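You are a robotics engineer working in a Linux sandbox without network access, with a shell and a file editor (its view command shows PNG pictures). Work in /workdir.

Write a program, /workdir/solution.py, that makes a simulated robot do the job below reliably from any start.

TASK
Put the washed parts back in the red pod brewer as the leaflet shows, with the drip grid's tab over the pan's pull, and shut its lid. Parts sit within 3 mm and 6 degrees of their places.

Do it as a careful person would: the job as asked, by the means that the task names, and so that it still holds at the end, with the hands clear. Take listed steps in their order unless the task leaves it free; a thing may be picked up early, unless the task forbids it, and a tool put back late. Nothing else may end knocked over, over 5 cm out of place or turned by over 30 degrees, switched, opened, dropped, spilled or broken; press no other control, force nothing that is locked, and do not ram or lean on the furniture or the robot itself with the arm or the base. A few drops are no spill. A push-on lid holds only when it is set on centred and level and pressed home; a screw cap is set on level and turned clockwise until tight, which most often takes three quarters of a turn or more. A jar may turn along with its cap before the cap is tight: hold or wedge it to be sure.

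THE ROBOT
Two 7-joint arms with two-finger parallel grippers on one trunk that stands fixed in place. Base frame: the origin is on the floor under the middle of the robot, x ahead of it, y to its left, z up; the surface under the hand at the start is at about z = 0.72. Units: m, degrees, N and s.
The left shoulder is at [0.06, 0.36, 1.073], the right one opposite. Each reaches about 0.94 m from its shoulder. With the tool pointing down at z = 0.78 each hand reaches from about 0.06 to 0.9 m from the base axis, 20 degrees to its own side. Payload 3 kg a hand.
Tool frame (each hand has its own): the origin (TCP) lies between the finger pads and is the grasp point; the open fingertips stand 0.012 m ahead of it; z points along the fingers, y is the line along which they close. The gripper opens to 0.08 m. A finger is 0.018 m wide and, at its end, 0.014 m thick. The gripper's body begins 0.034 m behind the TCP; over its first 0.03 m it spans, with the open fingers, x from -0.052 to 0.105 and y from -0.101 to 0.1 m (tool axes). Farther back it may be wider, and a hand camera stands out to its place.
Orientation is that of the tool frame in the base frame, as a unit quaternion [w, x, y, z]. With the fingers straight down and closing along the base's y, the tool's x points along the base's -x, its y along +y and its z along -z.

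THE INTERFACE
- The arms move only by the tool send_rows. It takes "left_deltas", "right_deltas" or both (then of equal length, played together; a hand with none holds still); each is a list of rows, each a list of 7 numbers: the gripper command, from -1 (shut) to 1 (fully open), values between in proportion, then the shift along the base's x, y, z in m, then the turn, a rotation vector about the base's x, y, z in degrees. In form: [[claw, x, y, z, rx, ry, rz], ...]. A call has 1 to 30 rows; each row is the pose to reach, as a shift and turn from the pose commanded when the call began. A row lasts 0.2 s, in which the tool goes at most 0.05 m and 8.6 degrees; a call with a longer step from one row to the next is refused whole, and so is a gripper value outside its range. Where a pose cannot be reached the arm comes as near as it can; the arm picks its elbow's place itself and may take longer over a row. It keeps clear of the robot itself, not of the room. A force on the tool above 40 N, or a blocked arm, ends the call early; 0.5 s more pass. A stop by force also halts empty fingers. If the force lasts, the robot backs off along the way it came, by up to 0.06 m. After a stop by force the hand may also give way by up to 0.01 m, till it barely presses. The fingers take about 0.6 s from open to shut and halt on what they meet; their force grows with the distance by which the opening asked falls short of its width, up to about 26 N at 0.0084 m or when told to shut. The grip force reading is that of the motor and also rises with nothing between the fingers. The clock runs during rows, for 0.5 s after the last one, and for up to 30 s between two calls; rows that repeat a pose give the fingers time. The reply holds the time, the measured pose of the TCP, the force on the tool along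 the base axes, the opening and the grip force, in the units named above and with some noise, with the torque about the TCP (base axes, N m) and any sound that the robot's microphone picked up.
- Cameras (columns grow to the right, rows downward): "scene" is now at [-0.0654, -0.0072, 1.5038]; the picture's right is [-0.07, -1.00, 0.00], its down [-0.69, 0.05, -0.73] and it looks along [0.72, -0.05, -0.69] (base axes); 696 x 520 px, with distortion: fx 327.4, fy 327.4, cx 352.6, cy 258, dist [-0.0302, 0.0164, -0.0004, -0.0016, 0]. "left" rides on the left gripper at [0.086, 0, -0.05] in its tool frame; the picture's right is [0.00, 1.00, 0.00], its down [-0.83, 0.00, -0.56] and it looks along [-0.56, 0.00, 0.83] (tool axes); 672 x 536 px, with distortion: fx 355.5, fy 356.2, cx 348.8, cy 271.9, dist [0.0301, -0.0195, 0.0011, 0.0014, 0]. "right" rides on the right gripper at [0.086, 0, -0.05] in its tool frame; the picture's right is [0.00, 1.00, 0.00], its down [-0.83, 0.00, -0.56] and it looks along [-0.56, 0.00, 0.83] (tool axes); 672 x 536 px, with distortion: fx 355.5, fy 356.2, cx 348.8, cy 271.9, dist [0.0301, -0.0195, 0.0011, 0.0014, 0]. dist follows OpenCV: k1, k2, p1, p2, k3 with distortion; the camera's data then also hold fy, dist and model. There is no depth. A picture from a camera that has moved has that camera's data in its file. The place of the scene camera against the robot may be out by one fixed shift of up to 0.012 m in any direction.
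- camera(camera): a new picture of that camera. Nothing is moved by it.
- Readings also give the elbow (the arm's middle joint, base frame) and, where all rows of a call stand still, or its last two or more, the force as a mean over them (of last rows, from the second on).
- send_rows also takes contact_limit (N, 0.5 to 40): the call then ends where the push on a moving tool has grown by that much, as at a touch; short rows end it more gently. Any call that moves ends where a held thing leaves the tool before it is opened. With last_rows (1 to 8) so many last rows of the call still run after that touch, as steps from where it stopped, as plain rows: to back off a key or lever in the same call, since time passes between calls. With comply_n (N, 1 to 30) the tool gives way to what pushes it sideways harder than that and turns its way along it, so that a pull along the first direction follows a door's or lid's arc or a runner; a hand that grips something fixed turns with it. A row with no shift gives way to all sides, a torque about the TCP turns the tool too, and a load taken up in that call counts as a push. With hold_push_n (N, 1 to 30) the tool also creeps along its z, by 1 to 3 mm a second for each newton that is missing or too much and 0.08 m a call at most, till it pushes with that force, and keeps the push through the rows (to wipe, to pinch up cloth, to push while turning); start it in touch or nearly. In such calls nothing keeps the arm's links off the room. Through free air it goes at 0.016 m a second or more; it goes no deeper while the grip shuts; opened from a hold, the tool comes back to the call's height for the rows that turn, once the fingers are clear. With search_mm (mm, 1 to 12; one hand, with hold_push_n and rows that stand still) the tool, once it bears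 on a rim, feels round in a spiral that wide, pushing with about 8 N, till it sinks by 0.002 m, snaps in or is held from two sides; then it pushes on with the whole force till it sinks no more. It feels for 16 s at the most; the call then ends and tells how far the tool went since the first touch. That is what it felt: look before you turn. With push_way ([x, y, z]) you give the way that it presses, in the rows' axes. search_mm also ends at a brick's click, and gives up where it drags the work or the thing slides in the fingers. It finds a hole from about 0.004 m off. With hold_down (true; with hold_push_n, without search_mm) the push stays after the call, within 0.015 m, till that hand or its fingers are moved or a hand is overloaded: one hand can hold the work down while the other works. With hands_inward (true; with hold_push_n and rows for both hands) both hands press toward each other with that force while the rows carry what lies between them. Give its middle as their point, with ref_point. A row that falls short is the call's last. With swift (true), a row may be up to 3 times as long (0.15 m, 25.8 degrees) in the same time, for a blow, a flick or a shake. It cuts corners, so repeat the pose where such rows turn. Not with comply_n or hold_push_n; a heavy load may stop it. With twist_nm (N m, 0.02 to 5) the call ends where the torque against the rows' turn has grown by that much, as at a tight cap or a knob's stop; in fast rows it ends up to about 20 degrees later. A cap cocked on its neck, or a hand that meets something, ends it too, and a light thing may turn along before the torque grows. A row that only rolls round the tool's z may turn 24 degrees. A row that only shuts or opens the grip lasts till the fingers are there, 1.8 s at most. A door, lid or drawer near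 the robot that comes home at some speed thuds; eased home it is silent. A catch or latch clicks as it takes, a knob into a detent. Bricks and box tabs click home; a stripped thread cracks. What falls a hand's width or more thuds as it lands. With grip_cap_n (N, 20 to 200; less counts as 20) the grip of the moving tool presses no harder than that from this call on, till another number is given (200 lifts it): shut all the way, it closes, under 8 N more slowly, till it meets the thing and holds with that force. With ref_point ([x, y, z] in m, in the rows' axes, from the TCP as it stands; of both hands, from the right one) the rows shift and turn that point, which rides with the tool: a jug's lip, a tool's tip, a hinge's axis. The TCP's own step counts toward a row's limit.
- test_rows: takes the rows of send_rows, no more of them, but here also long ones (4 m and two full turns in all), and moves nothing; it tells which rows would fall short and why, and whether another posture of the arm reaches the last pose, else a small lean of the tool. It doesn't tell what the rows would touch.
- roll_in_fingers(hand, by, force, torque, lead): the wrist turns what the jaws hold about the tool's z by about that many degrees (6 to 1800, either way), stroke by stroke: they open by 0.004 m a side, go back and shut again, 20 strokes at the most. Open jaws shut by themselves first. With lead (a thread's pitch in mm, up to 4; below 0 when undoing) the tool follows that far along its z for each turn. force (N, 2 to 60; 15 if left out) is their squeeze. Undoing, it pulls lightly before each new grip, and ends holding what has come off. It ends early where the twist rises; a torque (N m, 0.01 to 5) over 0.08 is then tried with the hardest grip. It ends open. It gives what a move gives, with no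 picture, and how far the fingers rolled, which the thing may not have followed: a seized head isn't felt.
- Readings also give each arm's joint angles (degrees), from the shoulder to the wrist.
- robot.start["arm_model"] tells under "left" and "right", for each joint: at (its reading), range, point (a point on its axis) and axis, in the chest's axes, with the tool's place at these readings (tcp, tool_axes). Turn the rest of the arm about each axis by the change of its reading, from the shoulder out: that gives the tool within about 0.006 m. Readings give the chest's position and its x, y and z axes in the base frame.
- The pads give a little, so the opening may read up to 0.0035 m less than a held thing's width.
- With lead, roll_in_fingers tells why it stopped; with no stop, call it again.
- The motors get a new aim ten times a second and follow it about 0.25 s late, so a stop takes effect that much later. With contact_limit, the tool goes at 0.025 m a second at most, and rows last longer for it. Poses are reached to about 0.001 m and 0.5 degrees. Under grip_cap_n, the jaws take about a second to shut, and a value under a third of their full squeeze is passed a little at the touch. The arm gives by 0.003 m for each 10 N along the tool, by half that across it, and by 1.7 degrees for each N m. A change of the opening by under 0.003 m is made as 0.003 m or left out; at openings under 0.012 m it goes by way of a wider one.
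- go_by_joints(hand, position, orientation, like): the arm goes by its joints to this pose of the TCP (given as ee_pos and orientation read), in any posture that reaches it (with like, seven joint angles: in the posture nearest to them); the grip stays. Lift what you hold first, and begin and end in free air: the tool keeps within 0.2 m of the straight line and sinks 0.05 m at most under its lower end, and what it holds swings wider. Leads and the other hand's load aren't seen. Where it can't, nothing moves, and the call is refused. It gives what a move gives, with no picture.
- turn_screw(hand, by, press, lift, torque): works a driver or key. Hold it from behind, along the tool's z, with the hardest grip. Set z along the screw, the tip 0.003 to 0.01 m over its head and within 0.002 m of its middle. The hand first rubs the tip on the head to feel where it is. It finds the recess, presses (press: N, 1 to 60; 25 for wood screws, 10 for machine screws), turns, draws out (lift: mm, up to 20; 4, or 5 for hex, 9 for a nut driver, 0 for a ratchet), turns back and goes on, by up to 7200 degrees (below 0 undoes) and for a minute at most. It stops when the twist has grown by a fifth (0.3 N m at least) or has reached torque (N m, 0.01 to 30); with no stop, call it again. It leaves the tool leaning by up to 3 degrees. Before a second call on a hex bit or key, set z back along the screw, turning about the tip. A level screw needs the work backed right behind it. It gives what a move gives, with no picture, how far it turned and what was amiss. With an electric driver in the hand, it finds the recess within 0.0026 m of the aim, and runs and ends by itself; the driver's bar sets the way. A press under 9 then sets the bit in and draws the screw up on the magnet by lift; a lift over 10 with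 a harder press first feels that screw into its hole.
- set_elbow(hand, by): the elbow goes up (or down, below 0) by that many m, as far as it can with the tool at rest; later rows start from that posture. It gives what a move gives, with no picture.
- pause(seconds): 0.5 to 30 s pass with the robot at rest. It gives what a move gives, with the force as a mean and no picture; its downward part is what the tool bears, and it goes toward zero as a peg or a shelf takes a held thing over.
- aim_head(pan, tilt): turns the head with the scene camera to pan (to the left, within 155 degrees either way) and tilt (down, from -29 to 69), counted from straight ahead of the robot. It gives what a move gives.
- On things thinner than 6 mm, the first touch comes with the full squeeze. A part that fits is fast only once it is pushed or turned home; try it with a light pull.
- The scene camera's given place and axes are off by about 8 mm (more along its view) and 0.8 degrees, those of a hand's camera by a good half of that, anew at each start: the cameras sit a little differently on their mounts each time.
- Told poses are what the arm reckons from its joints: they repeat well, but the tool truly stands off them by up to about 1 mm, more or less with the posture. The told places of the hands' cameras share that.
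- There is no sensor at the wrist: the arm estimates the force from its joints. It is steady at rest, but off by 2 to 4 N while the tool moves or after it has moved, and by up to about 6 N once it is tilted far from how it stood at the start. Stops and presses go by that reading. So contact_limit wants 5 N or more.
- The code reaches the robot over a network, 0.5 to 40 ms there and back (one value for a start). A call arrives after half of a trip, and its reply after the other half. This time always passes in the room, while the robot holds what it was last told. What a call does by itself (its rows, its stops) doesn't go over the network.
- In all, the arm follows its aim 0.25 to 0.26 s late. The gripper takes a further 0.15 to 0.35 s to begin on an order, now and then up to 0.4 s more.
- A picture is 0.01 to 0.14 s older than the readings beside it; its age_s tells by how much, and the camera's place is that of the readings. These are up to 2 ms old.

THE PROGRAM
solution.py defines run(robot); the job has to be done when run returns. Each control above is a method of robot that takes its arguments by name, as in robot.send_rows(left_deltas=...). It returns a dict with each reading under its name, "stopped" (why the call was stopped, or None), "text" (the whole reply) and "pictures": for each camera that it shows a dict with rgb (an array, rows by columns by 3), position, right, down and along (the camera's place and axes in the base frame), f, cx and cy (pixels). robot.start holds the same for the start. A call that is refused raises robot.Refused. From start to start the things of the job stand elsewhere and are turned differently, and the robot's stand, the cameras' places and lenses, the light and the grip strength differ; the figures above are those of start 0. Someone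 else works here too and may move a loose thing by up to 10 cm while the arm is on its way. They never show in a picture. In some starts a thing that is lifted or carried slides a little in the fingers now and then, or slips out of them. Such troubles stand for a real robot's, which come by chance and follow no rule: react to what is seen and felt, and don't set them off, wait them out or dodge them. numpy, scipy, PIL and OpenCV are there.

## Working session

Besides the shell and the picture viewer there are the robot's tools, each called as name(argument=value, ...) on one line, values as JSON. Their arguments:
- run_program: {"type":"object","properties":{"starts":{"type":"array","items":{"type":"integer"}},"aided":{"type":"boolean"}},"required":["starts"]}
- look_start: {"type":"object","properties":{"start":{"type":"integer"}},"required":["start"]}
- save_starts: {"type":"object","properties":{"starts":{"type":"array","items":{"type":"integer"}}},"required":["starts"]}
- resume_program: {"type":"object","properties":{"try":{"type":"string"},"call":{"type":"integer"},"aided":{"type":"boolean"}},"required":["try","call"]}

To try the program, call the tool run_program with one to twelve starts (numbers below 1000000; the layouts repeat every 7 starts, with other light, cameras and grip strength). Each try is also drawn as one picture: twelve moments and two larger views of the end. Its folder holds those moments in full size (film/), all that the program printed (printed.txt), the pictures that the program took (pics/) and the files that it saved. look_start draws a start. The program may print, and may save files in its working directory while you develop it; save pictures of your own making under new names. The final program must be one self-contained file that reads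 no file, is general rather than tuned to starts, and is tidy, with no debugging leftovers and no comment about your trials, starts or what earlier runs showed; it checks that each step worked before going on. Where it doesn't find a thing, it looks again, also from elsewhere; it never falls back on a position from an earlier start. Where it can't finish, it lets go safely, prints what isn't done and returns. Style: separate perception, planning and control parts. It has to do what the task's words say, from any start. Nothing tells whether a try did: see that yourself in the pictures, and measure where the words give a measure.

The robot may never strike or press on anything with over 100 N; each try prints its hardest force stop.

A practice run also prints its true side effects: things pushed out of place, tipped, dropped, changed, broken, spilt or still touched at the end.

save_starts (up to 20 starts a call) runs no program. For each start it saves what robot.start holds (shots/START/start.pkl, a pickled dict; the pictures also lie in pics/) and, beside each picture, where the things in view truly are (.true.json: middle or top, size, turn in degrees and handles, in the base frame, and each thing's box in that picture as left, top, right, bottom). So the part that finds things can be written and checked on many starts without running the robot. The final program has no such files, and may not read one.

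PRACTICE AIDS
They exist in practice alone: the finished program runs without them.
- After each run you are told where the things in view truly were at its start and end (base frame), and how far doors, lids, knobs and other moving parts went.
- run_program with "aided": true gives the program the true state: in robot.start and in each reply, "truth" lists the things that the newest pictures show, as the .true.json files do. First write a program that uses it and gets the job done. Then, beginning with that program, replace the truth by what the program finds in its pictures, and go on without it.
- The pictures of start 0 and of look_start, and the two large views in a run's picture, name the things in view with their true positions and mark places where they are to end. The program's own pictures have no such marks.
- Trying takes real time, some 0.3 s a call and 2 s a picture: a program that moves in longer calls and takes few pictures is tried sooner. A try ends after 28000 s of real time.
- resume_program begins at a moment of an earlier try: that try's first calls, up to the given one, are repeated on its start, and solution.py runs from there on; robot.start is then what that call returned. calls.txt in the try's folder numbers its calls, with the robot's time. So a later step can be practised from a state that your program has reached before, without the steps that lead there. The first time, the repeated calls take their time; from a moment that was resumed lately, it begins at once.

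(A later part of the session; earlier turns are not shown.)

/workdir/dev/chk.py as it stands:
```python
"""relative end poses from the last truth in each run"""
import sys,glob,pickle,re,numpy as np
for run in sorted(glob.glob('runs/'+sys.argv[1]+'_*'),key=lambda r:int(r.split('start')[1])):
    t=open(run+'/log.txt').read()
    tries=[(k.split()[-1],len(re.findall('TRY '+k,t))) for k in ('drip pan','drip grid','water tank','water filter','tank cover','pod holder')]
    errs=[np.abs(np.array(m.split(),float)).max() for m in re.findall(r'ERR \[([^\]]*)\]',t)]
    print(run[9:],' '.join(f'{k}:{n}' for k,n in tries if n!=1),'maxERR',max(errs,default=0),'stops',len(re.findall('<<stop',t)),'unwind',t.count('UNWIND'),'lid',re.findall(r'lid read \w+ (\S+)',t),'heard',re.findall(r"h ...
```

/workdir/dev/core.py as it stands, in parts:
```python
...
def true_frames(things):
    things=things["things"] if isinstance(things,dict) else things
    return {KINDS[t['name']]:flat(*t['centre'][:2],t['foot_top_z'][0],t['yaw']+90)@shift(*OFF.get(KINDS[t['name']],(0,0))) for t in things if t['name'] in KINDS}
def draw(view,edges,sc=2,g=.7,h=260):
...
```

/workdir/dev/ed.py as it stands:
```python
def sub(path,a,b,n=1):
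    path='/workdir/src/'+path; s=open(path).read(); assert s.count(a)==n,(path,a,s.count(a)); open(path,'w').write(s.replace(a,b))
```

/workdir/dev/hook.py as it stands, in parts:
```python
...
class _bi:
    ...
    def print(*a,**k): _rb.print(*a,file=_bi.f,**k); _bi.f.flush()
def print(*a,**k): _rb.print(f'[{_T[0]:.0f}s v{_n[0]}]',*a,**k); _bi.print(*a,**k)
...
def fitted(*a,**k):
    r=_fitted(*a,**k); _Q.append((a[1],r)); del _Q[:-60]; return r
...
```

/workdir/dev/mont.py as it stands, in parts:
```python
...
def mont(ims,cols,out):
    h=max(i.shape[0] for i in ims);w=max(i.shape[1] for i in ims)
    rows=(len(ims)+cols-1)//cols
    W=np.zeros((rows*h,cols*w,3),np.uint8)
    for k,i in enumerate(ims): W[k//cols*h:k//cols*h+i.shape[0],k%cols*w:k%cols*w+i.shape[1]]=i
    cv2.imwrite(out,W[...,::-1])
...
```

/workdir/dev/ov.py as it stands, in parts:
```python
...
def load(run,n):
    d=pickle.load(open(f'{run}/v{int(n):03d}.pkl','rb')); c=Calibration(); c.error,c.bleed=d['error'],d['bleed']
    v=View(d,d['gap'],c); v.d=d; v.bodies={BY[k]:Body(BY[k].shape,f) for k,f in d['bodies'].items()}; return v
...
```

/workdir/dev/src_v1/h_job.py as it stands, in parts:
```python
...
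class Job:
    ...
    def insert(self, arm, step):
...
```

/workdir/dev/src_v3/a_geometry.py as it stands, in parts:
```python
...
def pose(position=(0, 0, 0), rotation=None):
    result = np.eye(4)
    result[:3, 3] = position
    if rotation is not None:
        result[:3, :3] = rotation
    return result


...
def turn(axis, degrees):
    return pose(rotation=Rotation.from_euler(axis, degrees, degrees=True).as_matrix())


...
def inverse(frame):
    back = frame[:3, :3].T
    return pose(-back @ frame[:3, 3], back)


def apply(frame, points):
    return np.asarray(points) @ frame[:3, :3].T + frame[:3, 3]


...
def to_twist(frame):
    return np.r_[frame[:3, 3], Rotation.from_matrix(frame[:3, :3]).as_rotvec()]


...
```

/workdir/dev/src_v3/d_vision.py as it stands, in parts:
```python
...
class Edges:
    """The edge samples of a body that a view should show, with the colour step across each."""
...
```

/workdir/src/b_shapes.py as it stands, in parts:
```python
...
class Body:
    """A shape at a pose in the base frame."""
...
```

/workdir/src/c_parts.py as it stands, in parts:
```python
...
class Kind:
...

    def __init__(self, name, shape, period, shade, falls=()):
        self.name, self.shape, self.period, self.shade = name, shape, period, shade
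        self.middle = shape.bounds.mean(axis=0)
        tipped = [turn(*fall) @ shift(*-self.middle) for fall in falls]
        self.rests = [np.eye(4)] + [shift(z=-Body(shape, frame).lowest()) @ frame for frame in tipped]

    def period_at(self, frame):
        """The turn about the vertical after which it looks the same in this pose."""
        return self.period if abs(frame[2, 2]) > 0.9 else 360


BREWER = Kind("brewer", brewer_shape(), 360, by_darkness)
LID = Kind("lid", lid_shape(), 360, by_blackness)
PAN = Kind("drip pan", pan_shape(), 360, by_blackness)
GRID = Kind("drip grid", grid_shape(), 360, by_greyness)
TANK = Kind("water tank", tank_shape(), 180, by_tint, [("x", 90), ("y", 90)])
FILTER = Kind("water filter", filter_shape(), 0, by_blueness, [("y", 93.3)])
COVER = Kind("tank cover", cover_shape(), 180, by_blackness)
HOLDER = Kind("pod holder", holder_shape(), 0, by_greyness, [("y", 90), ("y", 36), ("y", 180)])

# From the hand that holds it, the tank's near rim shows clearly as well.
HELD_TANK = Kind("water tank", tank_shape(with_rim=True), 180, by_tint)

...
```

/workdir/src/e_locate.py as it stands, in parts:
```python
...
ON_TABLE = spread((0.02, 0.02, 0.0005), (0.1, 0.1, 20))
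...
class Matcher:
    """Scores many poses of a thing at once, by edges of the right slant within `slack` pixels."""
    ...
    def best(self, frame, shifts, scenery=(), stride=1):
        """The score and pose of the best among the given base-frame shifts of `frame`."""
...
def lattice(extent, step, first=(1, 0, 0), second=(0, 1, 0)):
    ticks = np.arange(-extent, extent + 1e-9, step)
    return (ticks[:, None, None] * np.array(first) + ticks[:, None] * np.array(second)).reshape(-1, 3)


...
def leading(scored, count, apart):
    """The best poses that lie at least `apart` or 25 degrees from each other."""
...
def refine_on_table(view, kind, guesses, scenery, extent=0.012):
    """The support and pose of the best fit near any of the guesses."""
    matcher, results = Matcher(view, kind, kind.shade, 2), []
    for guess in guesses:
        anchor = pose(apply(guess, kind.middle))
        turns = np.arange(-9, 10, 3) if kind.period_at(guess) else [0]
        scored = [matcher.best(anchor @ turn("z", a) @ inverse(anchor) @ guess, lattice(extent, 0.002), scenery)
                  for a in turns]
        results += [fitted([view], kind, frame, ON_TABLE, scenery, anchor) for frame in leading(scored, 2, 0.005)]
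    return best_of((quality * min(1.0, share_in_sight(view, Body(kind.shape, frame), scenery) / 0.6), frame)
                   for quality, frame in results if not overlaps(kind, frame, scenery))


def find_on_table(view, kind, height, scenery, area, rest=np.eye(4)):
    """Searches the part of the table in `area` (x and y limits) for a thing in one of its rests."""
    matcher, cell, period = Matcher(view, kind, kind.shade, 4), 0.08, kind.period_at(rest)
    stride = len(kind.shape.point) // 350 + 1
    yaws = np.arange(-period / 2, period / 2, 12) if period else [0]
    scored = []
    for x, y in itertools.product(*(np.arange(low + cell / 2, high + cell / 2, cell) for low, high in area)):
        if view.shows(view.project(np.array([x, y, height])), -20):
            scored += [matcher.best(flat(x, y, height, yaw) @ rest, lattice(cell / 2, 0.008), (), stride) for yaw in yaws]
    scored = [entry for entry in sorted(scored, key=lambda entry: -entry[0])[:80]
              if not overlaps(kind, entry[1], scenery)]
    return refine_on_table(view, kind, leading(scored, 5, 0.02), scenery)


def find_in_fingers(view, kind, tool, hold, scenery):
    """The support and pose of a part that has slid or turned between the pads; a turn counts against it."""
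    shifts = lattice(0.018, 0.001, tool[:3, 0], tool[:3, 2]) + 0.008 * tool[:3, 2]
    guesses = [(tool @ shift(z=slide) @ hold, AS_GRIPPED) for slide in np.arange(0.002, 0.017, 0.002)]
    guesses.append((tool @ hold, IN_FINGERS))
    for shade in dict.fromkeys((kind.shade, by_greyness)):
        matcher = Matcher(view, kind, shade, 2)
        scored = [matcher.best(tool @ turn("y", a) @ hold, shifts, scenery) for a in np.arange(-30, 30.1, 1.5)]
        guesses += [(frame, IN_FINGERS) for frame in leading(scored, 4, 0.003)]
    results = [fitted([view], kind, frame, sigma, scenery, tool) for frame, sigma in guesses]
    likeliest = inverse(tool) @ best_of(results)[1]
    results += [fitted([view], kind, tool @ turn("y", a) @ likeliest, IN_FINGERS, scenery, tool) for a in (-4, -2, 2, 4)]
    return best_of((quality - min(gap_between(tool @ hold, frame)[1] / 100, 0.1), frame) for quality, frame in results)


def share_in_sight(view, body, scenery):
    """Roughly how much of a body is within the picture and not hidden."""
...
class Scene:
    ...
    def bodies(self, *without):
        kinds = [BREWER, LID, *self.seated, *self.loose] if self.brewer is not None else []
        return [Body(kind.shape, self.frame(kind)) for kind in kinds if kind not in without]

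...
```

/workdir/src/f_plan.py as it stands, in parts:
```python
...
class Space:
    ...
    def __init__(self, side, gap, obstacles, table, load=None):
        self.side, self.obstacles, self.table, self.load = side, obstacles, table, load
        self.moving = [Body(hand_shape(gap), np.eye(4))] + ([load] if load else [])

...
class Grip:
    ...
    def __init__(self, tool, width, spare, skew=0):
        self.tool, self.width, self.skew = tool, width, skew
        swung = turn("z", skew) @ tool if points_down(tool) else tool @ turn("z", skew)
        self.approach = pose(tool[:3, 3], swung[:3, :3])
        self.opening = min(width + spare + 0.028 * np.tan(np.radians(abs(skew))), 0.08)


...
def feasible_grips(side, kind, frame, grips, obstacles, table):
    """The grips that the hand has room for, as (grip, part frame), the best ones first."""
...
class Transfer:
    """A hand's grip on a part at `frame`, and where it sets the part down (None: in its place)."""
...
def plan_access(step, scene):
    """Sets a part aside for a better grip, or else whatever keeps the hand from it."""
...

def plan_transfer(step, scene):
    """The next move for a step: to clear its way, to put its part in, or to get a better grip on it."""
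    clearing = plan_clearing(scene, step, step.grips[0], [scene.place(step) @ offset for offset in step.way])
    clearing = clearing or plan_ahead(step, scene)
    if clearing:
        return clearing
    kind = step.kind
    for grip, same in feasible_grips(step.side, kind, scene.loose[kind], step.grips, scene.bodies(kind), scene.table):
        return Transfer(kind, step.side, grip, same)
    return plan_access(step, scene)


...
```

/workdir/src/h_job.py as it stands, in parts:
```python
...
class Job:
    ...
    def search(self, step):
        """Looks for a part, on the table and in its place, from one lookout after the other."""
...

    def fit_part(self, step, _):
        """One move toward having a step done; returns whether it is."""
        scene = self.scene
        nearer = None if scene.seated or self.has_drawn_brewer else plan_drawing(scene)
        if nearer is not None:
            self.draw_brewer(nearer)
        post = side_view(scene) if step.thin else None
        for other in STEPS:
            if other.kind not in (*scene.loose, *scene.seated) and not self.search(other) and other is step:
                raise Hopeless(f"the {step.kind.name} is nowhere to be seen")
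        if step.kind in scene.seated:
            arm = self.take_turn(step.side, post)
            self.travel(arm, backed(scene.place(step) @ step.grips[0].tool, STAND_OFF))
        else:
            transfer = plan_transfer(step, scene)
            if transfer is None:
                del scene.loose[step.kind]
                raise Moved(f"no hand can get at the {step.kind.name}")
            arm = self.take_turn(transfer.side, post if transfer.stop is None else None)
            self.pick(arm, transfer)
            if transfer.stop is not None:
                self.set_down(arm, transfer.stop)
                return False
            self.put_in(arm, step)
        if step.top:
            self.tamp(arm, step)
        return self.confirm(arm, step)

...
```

View /workdir/runs/025_start40/film.png

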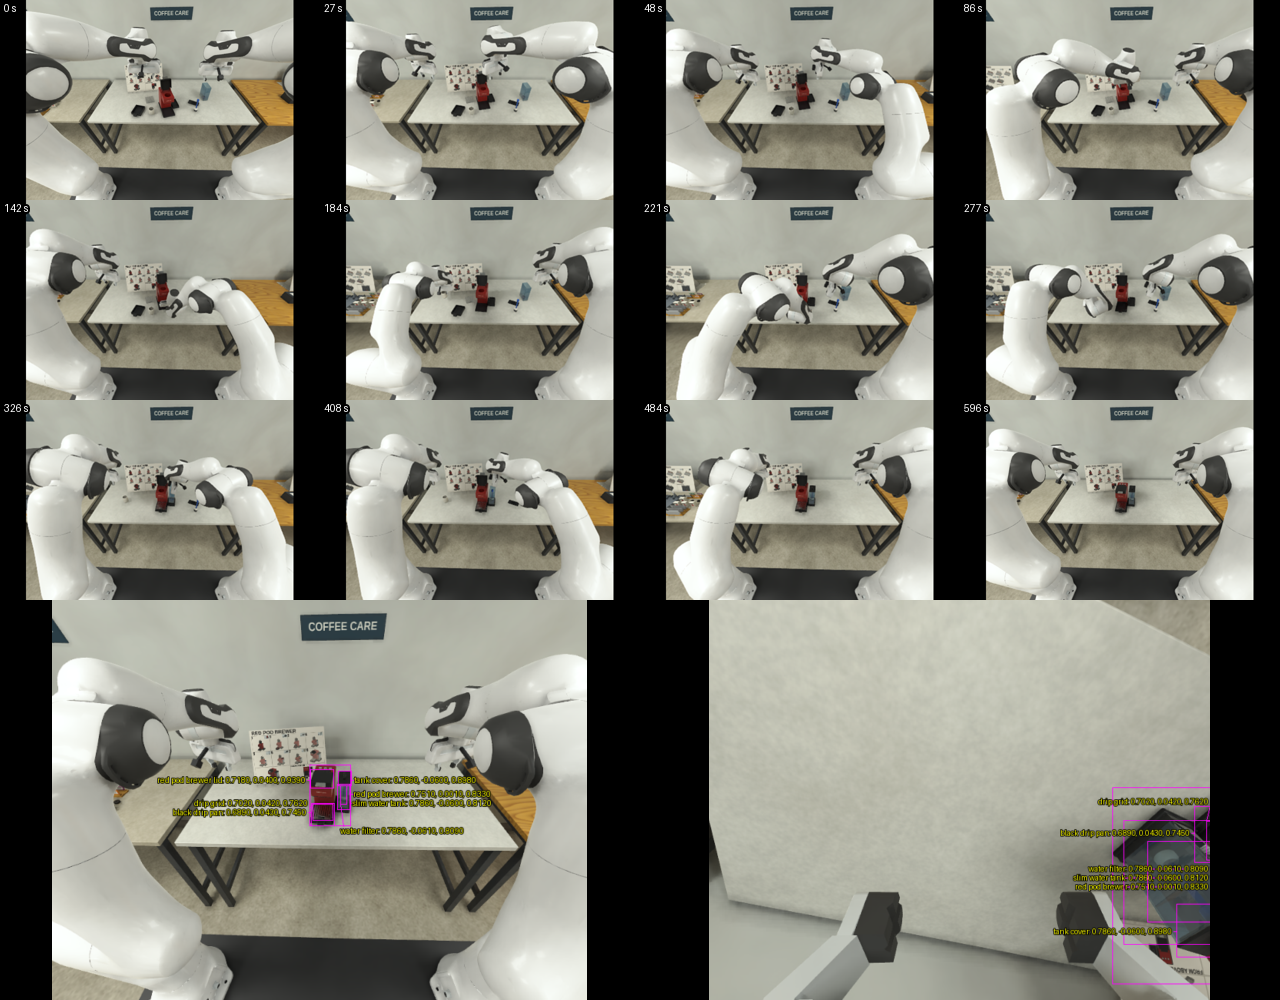

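run_program(starts=[41,42,43,44,45,46,47,48,49,50,51,52], aided=true)

```text
start 41: the program ran to its end; ended at 421 s after 212 calls; force stops 0; side effects: none; picture: runs/026_start41/film.png
truly, at the start (base frame, m): red pod brewer middle [0.684, -0.066, 0.833], turned -71.0 degrees; pod holder middle [0.701, 0.114, 0.752], turned -90.0 degrees; slim water tank middle [0.728, -0.404, 0.8], turned -83.0 degrees; water filter middle [0.724, -0.275, 0.793], turned -65.0 degrees; tank cover middle [0.843, -0.29, 0.733], turned -10.0 degrees; black drip pan middle [0.632, 0.22, 0.733], turned -85.0 degrees; drip grid middle [0.826, 0.32, 0.73], turned -94.0 degrees; red pod brewer lid middle [0.701, -0.022, 0.992], turned to 105.0 degrees (shut 0.0, open 105.0)
truly, at the end (base frame, m): red pod brewer middle [0.681, -0.066, 0.833], turned -70.0 degrees; slim water tank middle [0.739, -0.107, 0.812], turned -70.0 degrees; water filter middle [0.739, -0.107, 0.809], turned -3.0 degrees; tank cover middle [0.738, -0.106, 0.898], turned 110.0 degrees; black drip pan middle [0.607, -0.055, 0.745], turned -70.0 degrees; drip grid middle [0.619, -0.05, 0.762], turned -70.0 degrees; red pod brewer lid middle [0.635, -0.044, 0.939], turned to -0.0 degrees (shut 0.0, open 105.0)
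truly, parts that move: red pod brewer lid turns from 0 (shut) to 105 (open) degrees: 105 at the start, 0 to 105 on the way, -0 at the end
[417s v57] All parts are in place and the lid is shut.

start 42: the program ran to its end; ended at 476 s after 246 calls; force stops 0; side effects: none; picture: runs/026_start42/film.png
truly, at the start (base frame, m): red pod brewer middle [0.713, -0.042, 0.833], turned -75.0 degrees; pod holder middle [0.706, 0.12, 0.752], turned -86.0 degrees; slim water tank middle [0.731, -0.411, 0.8], turned -80.0 degrees; water filter middle [0.627, -0.216, 0.793], turned -94.0 degrees; tank cover middle [0.784, -0.245, 0.733], turned 18.0 degrees; black drip pan middle [0.634, 0.218, 0.733], turned -91.0 degrees; drip grid middle [0.854, 0.172, 0.73], turned -89.0 degrees; red pod brewer lid middle [0.733, 0.0, 0.992], turned to 105.0 degrees (shut 0.0, open 105.0)
truly, at the end (base frame, m): red pod brewer middle [0.71, -0.042, 0.833], turned -75.0 degrees; slim water tank middle [0.764, -0.088, 0.812], turned -75.0 degrees; water filter middle [0.764, -0.088, 0.809], turned -36.0 degrees; tank cover middle [0.764, -0.087, 0.898], turned 106.0 degrees; black drip pan middle [0.636, -0.024, 0.745], turned -75.0 degrees; drip grid middle [0.649, -0.021, 0.762], turned -75.0 degrees; pod brewer leaflet middle [1.025, 0.346, 0.853], turned -90.0 degrees; red pod brewer lid middle [0.665, -0.017, 0.939], turned to 0.0 degrees (shut 0.0, open 105.0)
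truly, parts that move: red pod brewer lid turns from 0 (shut) to 105 (open) degrees: 105 at the start, 0 to 105 on the way, 0 at the end
[93s v12] Setback: the drip pan slipped out of the fingers.
[471s v65] All parts are in place and the lid is shut.

start 43: the program ran to its end; ended at 430 s after 233 calls; force stops 0; side effects: none; picture: runs/026_start43/film.png
truly, at the start (base frame, m): red pod brewer middle [0.728, -0.026, 0.833], turned -96.0 degrees; pod holder middle [0.601, 0.131, 0.752], turned -106.0 degrees; slim water tank middle [0.862, -0.385, 0.8], turned -93.0 degrees; water filter middle [0.625, -0.242, 0.793], turned -53.0 degrees; tank cover middle [0.739, -0.252, 0.733], turned 19.0 degrees; black drip pan middle [0.672, 0.265, 0.733], turned -47.0 degrees; drip grid middle [0.841, 0.191, 0.73], turned -114.0 degrees; red pod brewer lid middle [0.762, 0.007, 0.992], turned to 105.0 degrees (shut 0.0, open 105.0)
truly, at the end (base frame, m): red pod brewer middle [0.726, -0.025, 0.833], turned -96.0 degrees; slim water tank middle [0.76, -0.087, 0.812], turned -96.0 degrees; water filter middle [0.761, -0.087, 0.809], turned -14.0 degrees; tank cover middle [0.76, -0.087, 0.898], turned 84.0 degrees; black drip pan middle [0.664, 0.018, 0.745], turned -96.0 degrees; drip grid middle [0.678, 0.016, 0.762], turned -96.0 degrees; red pod brewer lid middle [0.694, 0.015, 0.939], turned to -0.0 degrees (shut 0.0, open 105.0)
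truly, parts that move: red pod brewer lid turns from 0 (shut) to 105 (open) degrees: 105 at the start, 0 to 105 on the way, -0 at the end
[423s v64] All parts are in place and the lid is shut.

start 44: the program ran to its end; ended at 472 s after 251 calls; force stops 0; side effects: none; picture: runs/026_start44/film.png
truly, at the start (base frame, m): red pod brewer middle [0.679, -0.072, 0.833], turned -102.0 degrees; pod holder middle [0.588, 0.085, 0.752], turned -95.0 degrees; slim water tank middle [0.896, -0.402, 0.8], turned -109.0 degrees; water filter middle [0.643, -0.306, 0.793], turned -77.0 degrees; tank cover middle [0.759, -0.269, 0.733], turned 14.0 degrees; black drip pan middle [0.739, 0.191, 0.733], turned -99.0 degrees; drip grid middle [0.833, 0.331, 0.73], turned -62.0 degrees; red pod brewer lid middle [0.716, -0.043, 0.992], turned to 105.0 degrees (shut 0.0, open 105.0)
truly, at the end (base frame, m): red pod brewer middle [0.677, -0.073, 0.833], turned -101.0 degrees; slim water tank middle [0.705, -0.138, 0.812], turned -101.0 degrees; water filter middle [0.705, -0.139, 0.809], turned -46.0 degrees; tank cover middle [0.706, -0.138, 0.898], turned 79.0 degrees; black drip pan middle [0.618, -0.025, 0.745], turned -101.0 degrees; drip grid middle [0.632, -0.028, 0.762], turned -101.0 degrees; red pod brewer lid middle [0.648, -0.03, 0.939], turned to -0.0 degrees (shut 0.0, open 105.0)
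truly, parts that move: red pod brewer lid turns from 0 (shut) to 105 (open) degrees: 105 at the start, -0 to 105 on the way, -0 at the end
[278s v48] Setback: the tank cover slipped out of the fingers.
[307s v51] Setback: the tank cover does not sit right.
[467s v67] All parts are in place and the lid is shut.

start 45: the program ran to its end; ended at 420 s after 219 calls; force stops 0; side effects: none; picture: runs/026_start45/film.png
truly, at the start (base frame, m): red pod brewer middle [0.695, -0.084, 0.833], turned -98.0 degrees; pod holder middle [0.621, 0.108, 0.752], turned -101.0 degrees; slim water tank middle [0.725, -0.427, 0.8], turned -71.0 degrees; water filter middle [0.663, -0.326, 0.793], turned -111.0 degrees; tank cover middle [0.839, -0.3, 0.733], turned 5.0 degrees; black drip pan middle [0.764, 0.122, 0.733], turned -104.0 degrees; drip grid middle [0.894, 0.28, 0.73], turned -85.0 degrees; red pod brewer lid middle [0.73, -0.053, 0.992], turned to 105.0 degrees (shut 0.0, open 105.0)
truly, at the end (base frame, m): red pod brewer middle [0.693, -0.084, 0.833], turned -98.0 degrees; slim water tank middle [0.725, -0.147, 0.812], turned -98.0 degrees; water filter middle [0.726, -0.147, 0.809], turned -75.0 degrees; tank cover middle [0.725, -0.146, 0.898], turned -98.0 degrees; black drip pan middle [0.632, -0.039, 0.745], turned -98.0 degrees; drip grid middle [0.646, -0.042, 0.762], turned -98.0 degrees; red pod brewer lid middle [0.662, -0.043, 0.939], turned to -0.0 degrees (shut 0.0, open 105.0)
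truly, parts that move: red pod brewer lid turns from 0 (shut) to 105 (open) degrees: 105 at the start, -0 to 105 on the way, -0 at the end
[414s v57] All parts are in place and the lid is shut.

start 46: the program ran to its end; ended at 511 s after 264 calls; force stops 0; side effects: none; picture: runs/026_start46/film.png
truly, at the start (base frame, m): red pod brewer middle [0.714, -0.038, 0.833], turned -78.0 degrees; pod holder middle [0.733, 0.121, 0.752], turned -91.0 degrees; slim water tank middle [0.835, -0.437, 0.8], turned -80.0 degrees; water filter middle [0.717, -0.214, 0.793], turned -69.0 degrees; tank cover middle [0.915, -0.229, 0.733], turned -3.0 degrees; black drip pan middle [0.679, 0.223, 0.733], turned -91.0 degrees; drip grid middle [0.84, 0.257, 0.73], turned -65.0 degrees; red pod brewer lid middle [0.736, 0.004, 0.992], turned to 105.0 degrees (shut 0.0, open 105.0)
truly, at the end (base frame, m): red pod brewer middle [0.711, -0.037, 0.833], turned -78.0 degrees; slim water tank middle [0.762, -0.085, 0.812], turned -78.0 degrees; water filter middle [0.763, -0.085, 0.809], turned -13.0 degrees; tank cover middle [0.763, -0.085, 0.898], turned -77.0 degrees; black drip pan middle [0.638, -0.016, 0.745], turned -78.0 degrees; drip grid middle [0.651, -0.013, 0.762], turned -78.0 degrees; red pod brewer lid middle [0.667, -0.01, 0.939], turned to -0.0 degrees (shut 0.0, open 105.0)
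truly, parts that move: red pod brewer lid turns from 0 (shut) to 105 (open) degrees: 105 at the start, -0 to 105 on the way, -0 at the end
[127s v20] Setback: the drip grid has been moved.
[306s v50] Setback: the tank cover has been moved.
[321s v52] Setback: the tank cover slipped out of the fingers.
[401s v62] Setback: the pod holder slipped out of the fingers.
[506s v72] All parts are in place and the lid is shut.

start 47: the program ran to its end; ended at 544 s after 227 calls; force stops 0; side effects: none; picture: runs/026_start47/film.png
truly, at the start (base frame, m): red pod brewer middle [0.704, -0.041, 0.833], turned -74.0 degrees; pod holder middle [0.632, 0.13, 0.752], turned -78.0 degrees; slim water tank middle [0.868, -0.406, 0.8], turned -82.0 degrees; water filter middle [0.666, -0.281, 0.793], turned -121.0 degrees; tank cover middle [0.775, -0.283, 0.733], turned -26.0 degrees; black drip pan middle [0.648, 0.262, 0.733], turned -104.0 degrees; drip grid middle [0.83, 0.17, 0.73], turned -73.0 degrees; red pod brewer lid middle [0.723, 0.002, 0.992], turned to 105.0 degrees (shut 0.0, open 105.0)
truly, at the end (base frame, m): red pod brewer middle [0.705, -0.041, 0.833], turned -74.0 degrees; pod holder middle [0.632, 0.13, 0.752], turned -78.0 degrees; slim water tank middle [0.868, -0.406, 0.8], turned -82.0 degrees; water filter middle [0.666, -0.281, 0.793], turned -121.0 degrees; tank cover middle [0.775, -0.283, 0.733], turned -26.0 degrees; black drip pan middle [0.631, -0.024, 0.745], turned -74.0 degrees; drip grid middle [0.644, -0.021, 0.762], turned -74.0 degrees; red pod brewer lid middle [0.724, 0.002, 0.992], turned to 105.0 degrees (shut 0.0, open 105.0)
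truly, parts that move: red pod brewer lid turns from 0 (shut) to 105 (open) degrees: 105 at the start, 105 to 105 on the way, 105 at the end
[231s v38] Setback: the water tank is no longer where it was.
[254s v41] Setback: the water tank is no longer where it was.
[277s v44] Setback: the water tank is no longer where it was.
[300s v47] Setback: the water tank is no longer where it was.
[325s v50] Setback: the water tank is no longer where it was.
[348s v53] Setback: the water tank is no longer where it was.
[372s v56] Setback: the water tank is no longer where it was.
[395s v59] Setback: the water tank is no longer where it was.
[418s v62] Setback: the water tank is no longer where it was.
[442s v65] Setback: the water tank is no longer where it was.
[466s v68] Setback: the water tank is no longer where it was.
[490s v71] Setback: the water tank is no longer where it was.
[513s v74] Setback: the water tank is no longer where it was.
[536s v77] Setback: the water tank is no longer where it was.
[536s v77] Stopping, since too many setbacks. Not done: the water tank is not in, the water filter is not in, the tank cover is not in, the pod holder is not in, the lid is not shut.

start 48: the program ran to its end; ended at 709 s after 342 calls; force stops 0; side effects: none; picture: runs/026_start48/film.png
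truly, at the start (base frame, m): red pod brewer middle [0.684, -0.066, 0.833], turned -71.0 degrees; pod holder middle [0.701, 0.114, 0.752], turned -90.0 degrees; slim water tank middle [0.728, -0.404, 0.8], turned -83.0 degrees; water filter middle [0.724, -0.275, 0.793], turned -65.0 degrees; tank cover middle [0.843, -0.29, 0.733], turned -10.0 degrees; black drip pan middle [0.632, 0.22, 0.733], turned -85.0 degrees; drip grid middle [0.826, 0.32, 0.73], turned -94.0 degrees; red pod brewer lid middle [0.701, -0.022, 0.992], turned to 105.0 degrees (shut 0.0, open 105.0)
truly, at the end (base frame, m): red pod brewer middle [0.68, -0.065, 0.833], turned -70.0 degrees; slim water tank middle [0.738, -0.106, 0.812], turned -70.0 degrees; water filter middle [0.738, -0.106, 0.809], turned 0.0 degrees; tank cover middle [0.737, -0.106, 0.898], turned 110.0 degrees; black drip pan middle [0.605, -0.053, 0.745], turned -70.0 degrees; drip grid middle [0.618, -0.048, 0.762], turned -70.0 degrees; red pod brewer lid middle [0.633, -0.044, 0.939], turned to -0.0 degrees (shut 0.0, open 105.0)
truly, parts that move: red pod brewer lid turns from 0 (shut) to 105 (open) degrees: 105 at the start, 0 to 105 on the way, -0 at the end
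[274s v42] Setback: the tank cover slipped out of the fingers.
[301s v46] Setback: the tank cover slipped out of the fingers.
[386s v56] Setback: the pod holder slipped out of the fingers.
[473s v63] Setback: the pod holder slipped out of the fingers.
[514s v67] Setback: the pod holder slipped out of the fingers.
[705s v85] All parts are in place and the lid is shut.

start 49: the program ran to its end; ended at 548 s after 273 calls; force stops 0; side effects: none; picture: runs/026_start49/film.png
truly, at the start (base frame, m): red pod brewer middle [0.713, -0.042, 0.833], turned -75.0 degrees; pod holder middle [0.706, 0.12, 0.752], turned -86.0 degrees; slim water tank middle [0.731, -0.411, 0.8], turned -80.0 degrees; water filter middle [0.627, -0.216, 0.793], turned -94.0 degrees; tank cover middle [0.784, -0.245, 0.733], turned 18.0 degrees; black drip pan middle [0.634, 0.218, 0.733], turned -91.0 degrees; drip grid middle [0.854, 0.172, 0.73], turned -89.0 degrees; red pod brewer lid middle [0.733, 0.0, 0.992], turned to 105.0 degrees (shut 0.0, open 105.0)
truly, at the end (base frame, m): red pod brewer middle [0.71, -0.042, 0.833], turned -75.0 degrees; slim water tank middle [0.764, -0.088, 0.812], turned -75.0 degrees; water filter middle [0.764, -0.088, 0.809], turned -34.0 degrees; tank cover middle [0.764, -0.088, 0.898], turned 105.0 degrees; black drip pan middle [0.636, -0.024, 0.745], turned -75.0 degrees; drip grid middle [0.649, -0.021, 0.762], turned -75.0 degrees; pod brewer leaflet middle [1.025, 0.346, 0.853], turned -90.0 degrees; red pod brewer lid middle [0.665, -0.017, 0.939], turned to 0.0 degrees (shut 0.0, open 105.0)
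truly, parts that move: red pod brewer lid turns from 0 (shut) to 105 (open) degrees: 105 at the start, 0 to 105 on the way, 0 at the end
[175s v23] Setback: the drip grid slipped out of the fingers.
[292s v43] Setback: the water filter slipped out of the fingers.
[320s v47] Setback: the water filter slipped out of the fingers.
[543s v71] All parts are in place and the lid is shut.

start 50: the program ran to its end; ended at 414 s after 220 calls; force stops 0; side effects: none; picture: runs/026_start50/film.png
truly, at the start (base frame, m): red pod brewer middle [0.728, -0.026, 0.833], turned -96.0 degrees; pod holder middle [0.601, 0.131, 0.752], turned -106.0 degrees; slim water tank middle [0.862, -0.385, 0.8], turned -93.0 degrees; water filter middle [0.625, -0.242, 0.793], turned -53.0 degrees; tank cover middle [0.739, -0.252, 0.733], turned 19.0 degrees; black drip pan middle [0.672, 0.265, 0.733], turned -47.0 degrees; drip grid middle [0.841, 0.191, 0.73], turned -114.0 degrees; red pod brewer lid middle [0.762, 0.007, 0.992], turned to 105.0 degrees (shut 0.0, open 105.0)
truly, at the end (base frame, m): red pod brewer middle [0.724, -0.025, 0.833], turned -96.0 degrees; slim water tank middle [0.758, -0.087, 0.812], turned -96.0 degrees; water filter middle [0.759, -0.088, 0.809], turned -14.0 degrees; tank cover middle [0.758, -0.086, 0.898], turned 84.0 degrees; black drip pan middle [0.661, 0.018, 0.745], turned -96.0 degrees; drip grid middle [0.675, 0.016, 0.762], turned -96.0 degrees; red pod brewer lid middle [0.691, 0.015, 0.939], turned to -0.0 degrees (shut 0.0, open 105.0)
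truly, parts that move: red pod brewer lid turns from 0 (shut) to 105 (open) degrees: 105 at the start, -0 to 105 on the way, -0 at the end
[409s v58] All parts are in place and the lid is shut.

start 51: the program ran to its end; ended at 435 s after 236 calls; force stops 0; side effects: none; picture: runs/026_start51/film.png
truly, at the start (base frame, m): red pod brewer middle [0.679, -0.072, 0.833], turned -102.0 degrees; pod holder middle [0.588, 0.085, 0.752], turned -95.0 degrees; slim water tank middle [0.896, -0.402, 0.8], turned -109.0 degrees; water filter middle [0.643, -0.306, 0.793], turned -77.0 degrees; tank cover middle [0.759, -0.269, 0.733], turned 14.0 degrees; black drip pan middle [0.739, 0.191, 0.733], turned -99.0 degrees; drip grid middle [0.833, 0.331, 0.73], turned -62.0 degrees; red pod brewer lid middle [0.716, -0.043, 0.992], turned to 105.0 degrees (shut 0.0, open 105.0)
truly, at the end (base frame, m): red pod brewer middle [0.675, -0.071, 0.833], turned -102.0 degrees; slim water tank middle [0.703, -0.135, 0.812], turned -102.0 degrees; water filter middle [0.703, -0.136, 0.809], turned -45.0 degrees; tank cover middle [0.703, -0.135, 0.898], turned -102.0 degrees; black drip pan middle [0.617, -0.021, 0.745], turned -102.0 degrees; drip grid middle [0.631, -0.025, 0.762], turned -102.0 degrees; red pod brewer lid middle [0.647, -0.028, 0.939], turned to 0.0 degrees (shut 0.0, open 105.0)
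truly, parts that move: red pod brewer lid turns from 0 (shut) to 105 (open) degrees: 105 at the start, -0 to 105 on the way, 0 at the end
[429s v62] All parts are in place and the lid is shut.

start 52: the program ran to its end; ended at 412 s after 220 calls; force stops 0; side effects: none; picture: runs/026_start52/film.png
truly, at the start (base frame, m): red pod brewer middle [0.695, -0.084, 0.833], turned -98.0 degrees; pod holder middle [0.621, 0.108, 0.752], turned -101.0 degrees; slim water tank middle [0.725, -0.427, 0.8], turned -71.0 degrees; water filter middle [0.663, -0.326, 0.793], turned -111.0 degrees; tank cover middle [0.839, -0.3, 0.733], turned 5.0 degrees; black drip pan middle [0.764, 0.122, 0.733], turned -104.0 degrees; drip grid middle [0.894, 0.28, 0.73], turned -85.0 degrees; red pod brewer lid middle [0.73, -0.053, 0.992], turned to 105.0 degrees (shut 0.0, open 105.0)
truly, at the end (base frame, m): red pod brewer middle [0.692, -0.083, 0.833], turned -98.0 degrees; slim water tank middle [0.724, -0.145, 0.812], turned -98.0 degrees; water filter middle [0.725, -0.146, 0.809], turned -75.0 degrees; tank cover middle [0.724, -0.146, 0.898], turned 82.0 degrees; black drip pan middle [0.632, -0.037, 0.745], turned -98.0 degrees; drip grid middle [0.645, -0.039, 0.762], turned -98.0 degrees; red pod brewer lid middle [0.661, -0.042, 0.939], turned to -0.0 degrees (shut 0.0, open 105.0)
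truly, parts that move: red pod brewer lid turns from 0 (shut) to 105 (open) degrees: 105 at the start, 0 to 105 on the way, -0 at the end
[407s v58] All parts are in place and the lid is shut.
```

```bash
cd /workdir; python3 dev/chk.py 026; grep -E 'calib|find water tank' runs/026_start47/log.txt | head -4 | cut -c1-200; awk '/PLAN water tank/{c++} c==1||c==2' runs/026_start47/log.txt | cut -c1-200 | head -24; cat > dev/x1.py <<'E'
import sys; sys.path.insert(0,'/workdir/dev')
from t1 import *
ims=[]
for n in (37,38):
    v=load('/workdir/runs/026_start47',n); sc=[b for k,b in v.bodies.items() if k is not TANK]
    T=true_frames(list(v.d['truth'].values()))[TANK]
    q,f=fitted([v],TANK,T,ON_TABLE,sc); print(n,q,to_twist(inverse(T)@f)*F, share_in_sight(v,Body(TANK.shape,f),sc),refine_on_table(v,TANK,[v.bodies[TANK].frame],sc)[0])
    ims.append(draw(v,[Edges(v,Body(TANK.shape,f),sc).search(2.5)],1.3,.9,0))
mont(ims,2,'/workdir/dev/m.png')
E
python3 dev/x1.py
```

```text
start41  maxERR 1.9 stops 0 unwind 1 lid ['105.1', '0.1'] heard []
start42 tank:2 maxERR 2.3 stops 1 unwind 1 lid ['105.0', '0.2'] heard []
start43 holder:2 maxERR 2.4 stops 0 unwind 0 lid ['105.1', '0.0'] heard []
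start44  maxERR 2.6 stops 1 unwind 0 lid ['105.2', '0.1'] heard []
start45  maxERR 3.2 stops 0 unwind 0 lid ['105.0', '0.2'] heard []
start46  maxERR 1.9 stops 2 unwind 1 lid ['105.3', '0.1'] heard []
start47 grid:2 tank:0 filter:0 cover:0 holder:0 maxERR 2.5 stops 0 unwind 2 lid [] heard []
start48 holder:2 maxERR 2.1 stops 4 unwind 1 lid ['105.4', '0.2'] heard ["heard: thud'"]
start49  maxERR 2.8 stops 3 unwind 1 lid ['105.3', '0.3'] heard []
start50  maxERR 1.5 stops 0 unwind 0 lid ['105.5', '0.1'] heard []
start51  maxERR 3.0 stops 0 unwind 0 lid ['105.1', '0.1'] heard []
start52  maxERR 2.0 stops 0 unwind 0 lid ['105.0', '0.1'] heard []
[v2 t=15] [v3 t=19] [v4 t=22] [v5 t=25] calib True [0.83, 0.89, 0.85, 0.92, 0.95] [ 3.43 -0.97  6.06 -0.24  0.1   0.03] 0.32
find water tank 0.98 (0.8659,-0.4066,0.7203) yaw 6.8 tilt 0 2.1s
[v6 t=42] [v7 t=47] [v8 t=50] [v9 t=54] [v10 t=57] calib True [0.9, 0.96, 0.94, 0.94, 0.98] [ 4.89  1.16 -1.08 -0.2   0.22  0.17] 0.24
[v38 t=231] find water tank 0.62 (0.8711,-0.4054,0.7193) yaw 11.9 tilt 0 0.8s
PLAN water tank at (0.8659,-0.4066,0.7203) yaw 6.8 tilt 0: ('water tank', 'right', 'w 0.003 heading 97 lean 15 stop', None) 0.6s
UNWIND left
[v37 t=229] follow water tank True 0.96 [ 0.6 -1.3 -0.   1.6]
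[v38 t=231] find water tank 0.62 (0.8711,-0.4054,0.7193) yaw 11.9 tilt 0 0.8s
find water tank 0.17 (0.7771,-0.5201,0.7468) yaw -166.8 tilt 90 0.7s
find water tank 0.21 (0.8159,-0.3923,0.7719) yaw 32.1 tilt 90 0.8s
follow water tank False 0.72 [0. 0. 0. 0.]
Setback: the water tank is no longer where it was.
[v39 t=241] inplace water tank False [0.13, 0.17, 0.17, 0.15]
find water tank 0.97 (0.8660,-0.4067,0.7204) yaw 6.9 tilt 0 2.6s

PLAN water tank at (0.8660,-0.4067,0.7204) yaw 6.9 tilt 0: ('water tank', 'right', 'w 0.003 heading 97 lean 15 stop', None) 0.5s
[v40 t=252] follow water tank True 0.94 [ 0.3 -1.3 -0.   1.6]
[v41 t=254] find water tank 0.54 (0.8715,-0.4062,0.7197) yaw 13.9 tilt 0 0.9s
find water tank 0.17 (0.7745,-0.5121,0.7468) yaw -166.0 tilt 90 0.8s
find water tank 0.26 (0.7602,-0.3763,0.7719) yaw -156.9 tilt 90 0.9s
follow water tank False 0.84 [0. 0. 0. 0.]
Setback: the water tank is no longer where it was.
[v42 t=265] inplace water tank False [0.17, 0.09, 0.21, 0.33]
find water tank 0.98 (0.8658,-0.4067,0.7204) yaw 6.8 tilt 0 1.9s

37 0.9586206896551724 [-1.62 -1.65  0.25 -0.14  0.02  0.46] 1.0 0.9586206896551724
38 0.823076923076923 [-1.01 -1.51  0.06 -0.14 -0.05  0.77] 1.0 0.5923076923076923
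```

View /workdir/dev/m.png

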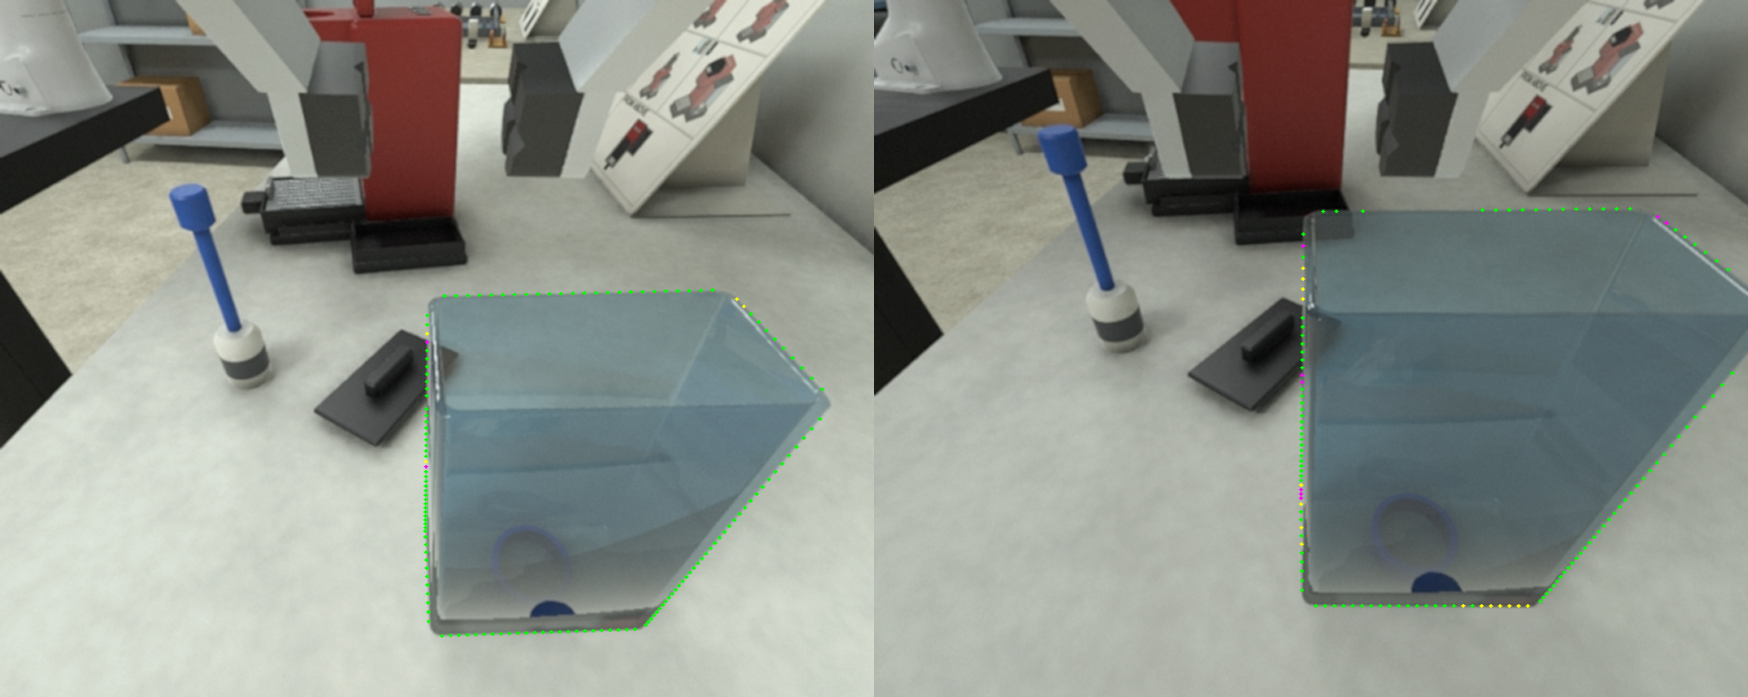

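```bash
cd /workdir; python3 - <<'E'
import sys; sys.path.insert(0,'/workdir/dev')
from ed import sub
sub('e_locate.py','''    matcher, results = Matcher(view, kind, kind.shade, 2), []
    for guess in guesses:
        anchor = pose(apply(guess, kind.middle))
        turns = np.arange(-9, 10, 3) if kind.period_at(guess) else [0]
        scored = [matcher.best(anchor @ turn("z", a) @ inverse(anchor) @ guess, lattice(extent, 0.002), scenery)
                  for a in turns]
        results += [fitted([view], kind, frame, ON_TABLE, scenery, anchor) for frame in leading(scored, 2, 0.005)]
''','''    matchers, results = [Matcher(view, kind, shade, 2) for shade in kind.shades], []
    for guess in guesses:
        anchor, starts = pose(apply(guess, kind.middle)), [guess]
        turned = [anchor @ turn("z", a) @ inverse(anchor) @ guess for a in (range(-9, 10, 3) if kind.period_at(guess) else [0])]
        for matcher in matchers:
            starts += leading([matcher.best(frame, lattice(extent, 0.002), scenery) for frame in turned], 2, 0.005)
        results += [fitted([view], kind, frame, ON_TABLE, scenery, anchor) for frame in starts]
''')
sub('e_locate.py','Matcher(view, kind, kind.shade, 4)','Matcher(view, kind, kind.shades[0], 4)')
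sub('e_locate.py','for shade in dict.fromkeys((kind.shade, by_greyness)):','for shade in kind.shades:')
sub('c_parts.py','''    def __init__(self, name, shape, period, shade, falls=()):
        self.name, self.shape, self.period, self.shade = name, shape, period, shade
''','''    def __init__(self, name, shape, period, shades, falls=()):
        self.name, self.shape, self.period, self.shades = name, shape, period, shades
''')
s=open('/workdir/src/c_parts.py').read()
for a,b in (('360, by_darkness)','360, [by_darkness])'),('360, by_blackness)','360, [by_blackness])'),('360, by_greyness)','360, [by_greyness])'),
  ('180, by_tint, [','180, [by_tint, by_greyness], ['),('0, by_blueness, [','0, [by_blueness, by_greyness], ['),('180, by_blackness)','180, [by_blackness])'),('0, by_greyness, [','0, [by_greyness], ['),('180, by_tint)','180, TANK.shades)')):
    assert a in s,a; s=s.replace(a,b)
open('/workdir/src/c_parts.py','w').write(s)
sub('f_plan.py','''def plan_transfer(step, scene):
    """The next move for a step: to clear its way, to put its part in, or to get a better grip on it."""
''','''def plan_transfer(step, scene, variant=0):
    """The next move for a step: to clear its way, to put its part in, or to get a better grip on it.

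    Each `variant` takes the next best grip for putting the part in.
    """
''')
sub('f_plan.py','''    for grip, same in feasible_grips(step.side, kind, scene.loose[kind], step.grips, scene.bodies(kind), scene.table):
        return Transfer(kind, step.side, grip, same)
    return plan_access(step, scene)
''','''    options = feasible_grips(step.side, kind, scene.loose[kind], step.grips, scene.bodies(kind), scene.table)
    return Transfer(kind, step.side, *options[variant % len(options)]) if options else plan_access(step, scene)
''')
sub('h_job.py','def fit_part(self, step, _):','def fit_part(self, step, attempt):')
sub('h_job.py','transfer = plan_transfer(step, scene)','transfer = plan_transfer(step, scene, attempt // 3)')
E
sed -i 's/lambda r,t,step,scene:_bi.print(f.\\nPLAN/lambda r,t,step,scene,*a:_bi.print(f'"'"'\\nPLAN/' dev/hook.py; grep -c 'step,scene,\*a' dev/hook.py; python3 dev/x1.py
p(){ echo "== $1"; awk "/$2/,/$3/" runs/026_start$1/log.txt | grep -vE '^find' | cut -c1-215 | head -$4; }
p 44 'tank cover slipped' 'PLAN pod' 14; p 42 'TRY water tank' 'placed' 9; p 43 'TRY pod holder' 'placed' 9
```

```text
1
37 0.9586206896551724 [-1.62 -1.65  0.25 -0.14  0.02  0.46] 1.0 0.9586206896551724
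38 0.823076923076923 [-1.01 -1.51  0.06 -0.14 -0.05  0.77] 1.0 0.8702290076335878
== 44
Setback: the tank cover slipped out of the fingers.
[v49 t=285] track True 0.84 (0.6872,-0.0386,0.7202) yaw -11.6 tilt 0
[v50 t=289] inplace tank cover True [0.6, 0.43]
  feel False [-0.2  1.   2.3] short [0.3 0.  0.2]
  press 12 [-0.5  2.3  2.5] z 0.8986
[v51 t=307] (brewer 0.89 [0.2 0.  0.1]) Setback: the tank cover does not sit right.
[v52 t=312] track True 0.82 (0.6872,-0.0383,0.7202) yaw -11.5 tilt 0
[v53 t=315] inplace tank cover False [0.59, 0.44]

PLAN tank cover at (0.7434,-0.2895,0.7201) yaw 74.4 tilt 0: ('tank cover', 'right', 'w 0.047 heading -16 lean 18 stop', None) 0.3s
[v54 t=322] follow tank cover True 0.99 [ 0.1  0.2 -0.5  0.1]
[v55 t=324] follow tank cover True 0.99 [-0.1  0.3 -0.2 -0.1]
  feel False [-0.7  1.4  0.2] short [ 0.4  0.1 -0.1]
  gap 0.0492 35.2
== 42
TRY water tank
[v36 t=254] (brewer 0.70 [-0.6 -0.6 -0.3]) held 0.90 hold [-0.9 -0.   0.4 -0.2  0.1 -0.2] at [ 1.   0.  30.4 -0.3 -0.5  0. ] ERR [-0.5 -1.2  0.6] tilt 0.3/0
  feel False [ 1.  -1.3  0.3] short [0.3 1.2 0.1]
[v37 t=256] (brewer 0.61 [-0. -0.  0.]) held 0.91 hold [-0.9 -0.   0.4 -0.2  0.1 -0.2] at [-0.2 -0.2 17.8 -0.2  0.2  0. ] ERR [ 0.2 -0.7  0.1] tilt 0.0/0
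  feel True [ 0.1 -1.1  1.1] short [ 0.8  1.  14.9]
[v38 t=257] (brewer 0.59 [-0.   0.1  0.3]) held 0.94 hold [-0.9 -0.   0.4 -0.2  0.1 -0.2] at [ 0.6  0.7 13.7  0.3  0.   0. ] ERR [-0.3 -1.3  0.2] tilt 0.0/1
TRY water tank
[v39 t=258] (brewer 0.60 [ 0.  -0.1 -0.3]) held 0.91 hold [-0.9 -0.   0.5 -0.1  0.1 -0.2] at [-1.5  0.  17.4 -0.2  0.4 -0. ] ERR [ 0.2 -0.8  0.6] tilt 0.0/0
  feel False [ 1.2 -2.1 -2.6] short [-0.2  0.7 -0.1]
== 43
TRY pod holder
[v56 t=351] (brewer 0.71 [ 2.  -1.2  0.4]) held 0.92 hold [ 0.5 -0.   0.   0.2 -0.2  0.2] at [-3.   0.8 69.2 -0.2 -0.2  0. ] ERR [ 0.4 -0.1  0.9] tilt 0.0/0
  feel False [ 1.2 -0.6  0.3] short [ 0.6  0.8 -0.1]
[v57 t=353] (brewer 0.76 [ 0.3  0.1 -0.3]) held 0.92 hold [ 0.5 -0.   0.   0.2 -0.2  0.2] at [ 0.   0.6 57.1 -0.2 -0.1  0.1] ERR [ 0.6 -0.3  0.4] tilt 0.0/0
  feel True [0.3 0.1 0.6] short [ 1.   0.3 35.7]
[v58 t=355] (brewer 0.77 [-0.  -0.3  0.1]) held 1.00 hold [ 0.6 -0.  -0.   0.2 -0.8  0.1] at [ 1.7  0.3 43.4 -0.2 -1.1  0.3] ERR [-0.6 -1.   0.8] tilt 1.1/1
TRY pod holder
[v59 t=356] (brewer 0.75 [ 0.2  0.1 -0.1]) held 0.96 hold [ 0.6 -0.  -0.   0.2 -0.8  0.1] at [-0.1  1.  57.5  0.2 -0.5 -0.2] ERR [ 0.1 -0.3  0.7] tilt 0.4/1
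  feel False [-0.7 -1.5  0. ] short [ 1.1  0.3 -0.1]
```

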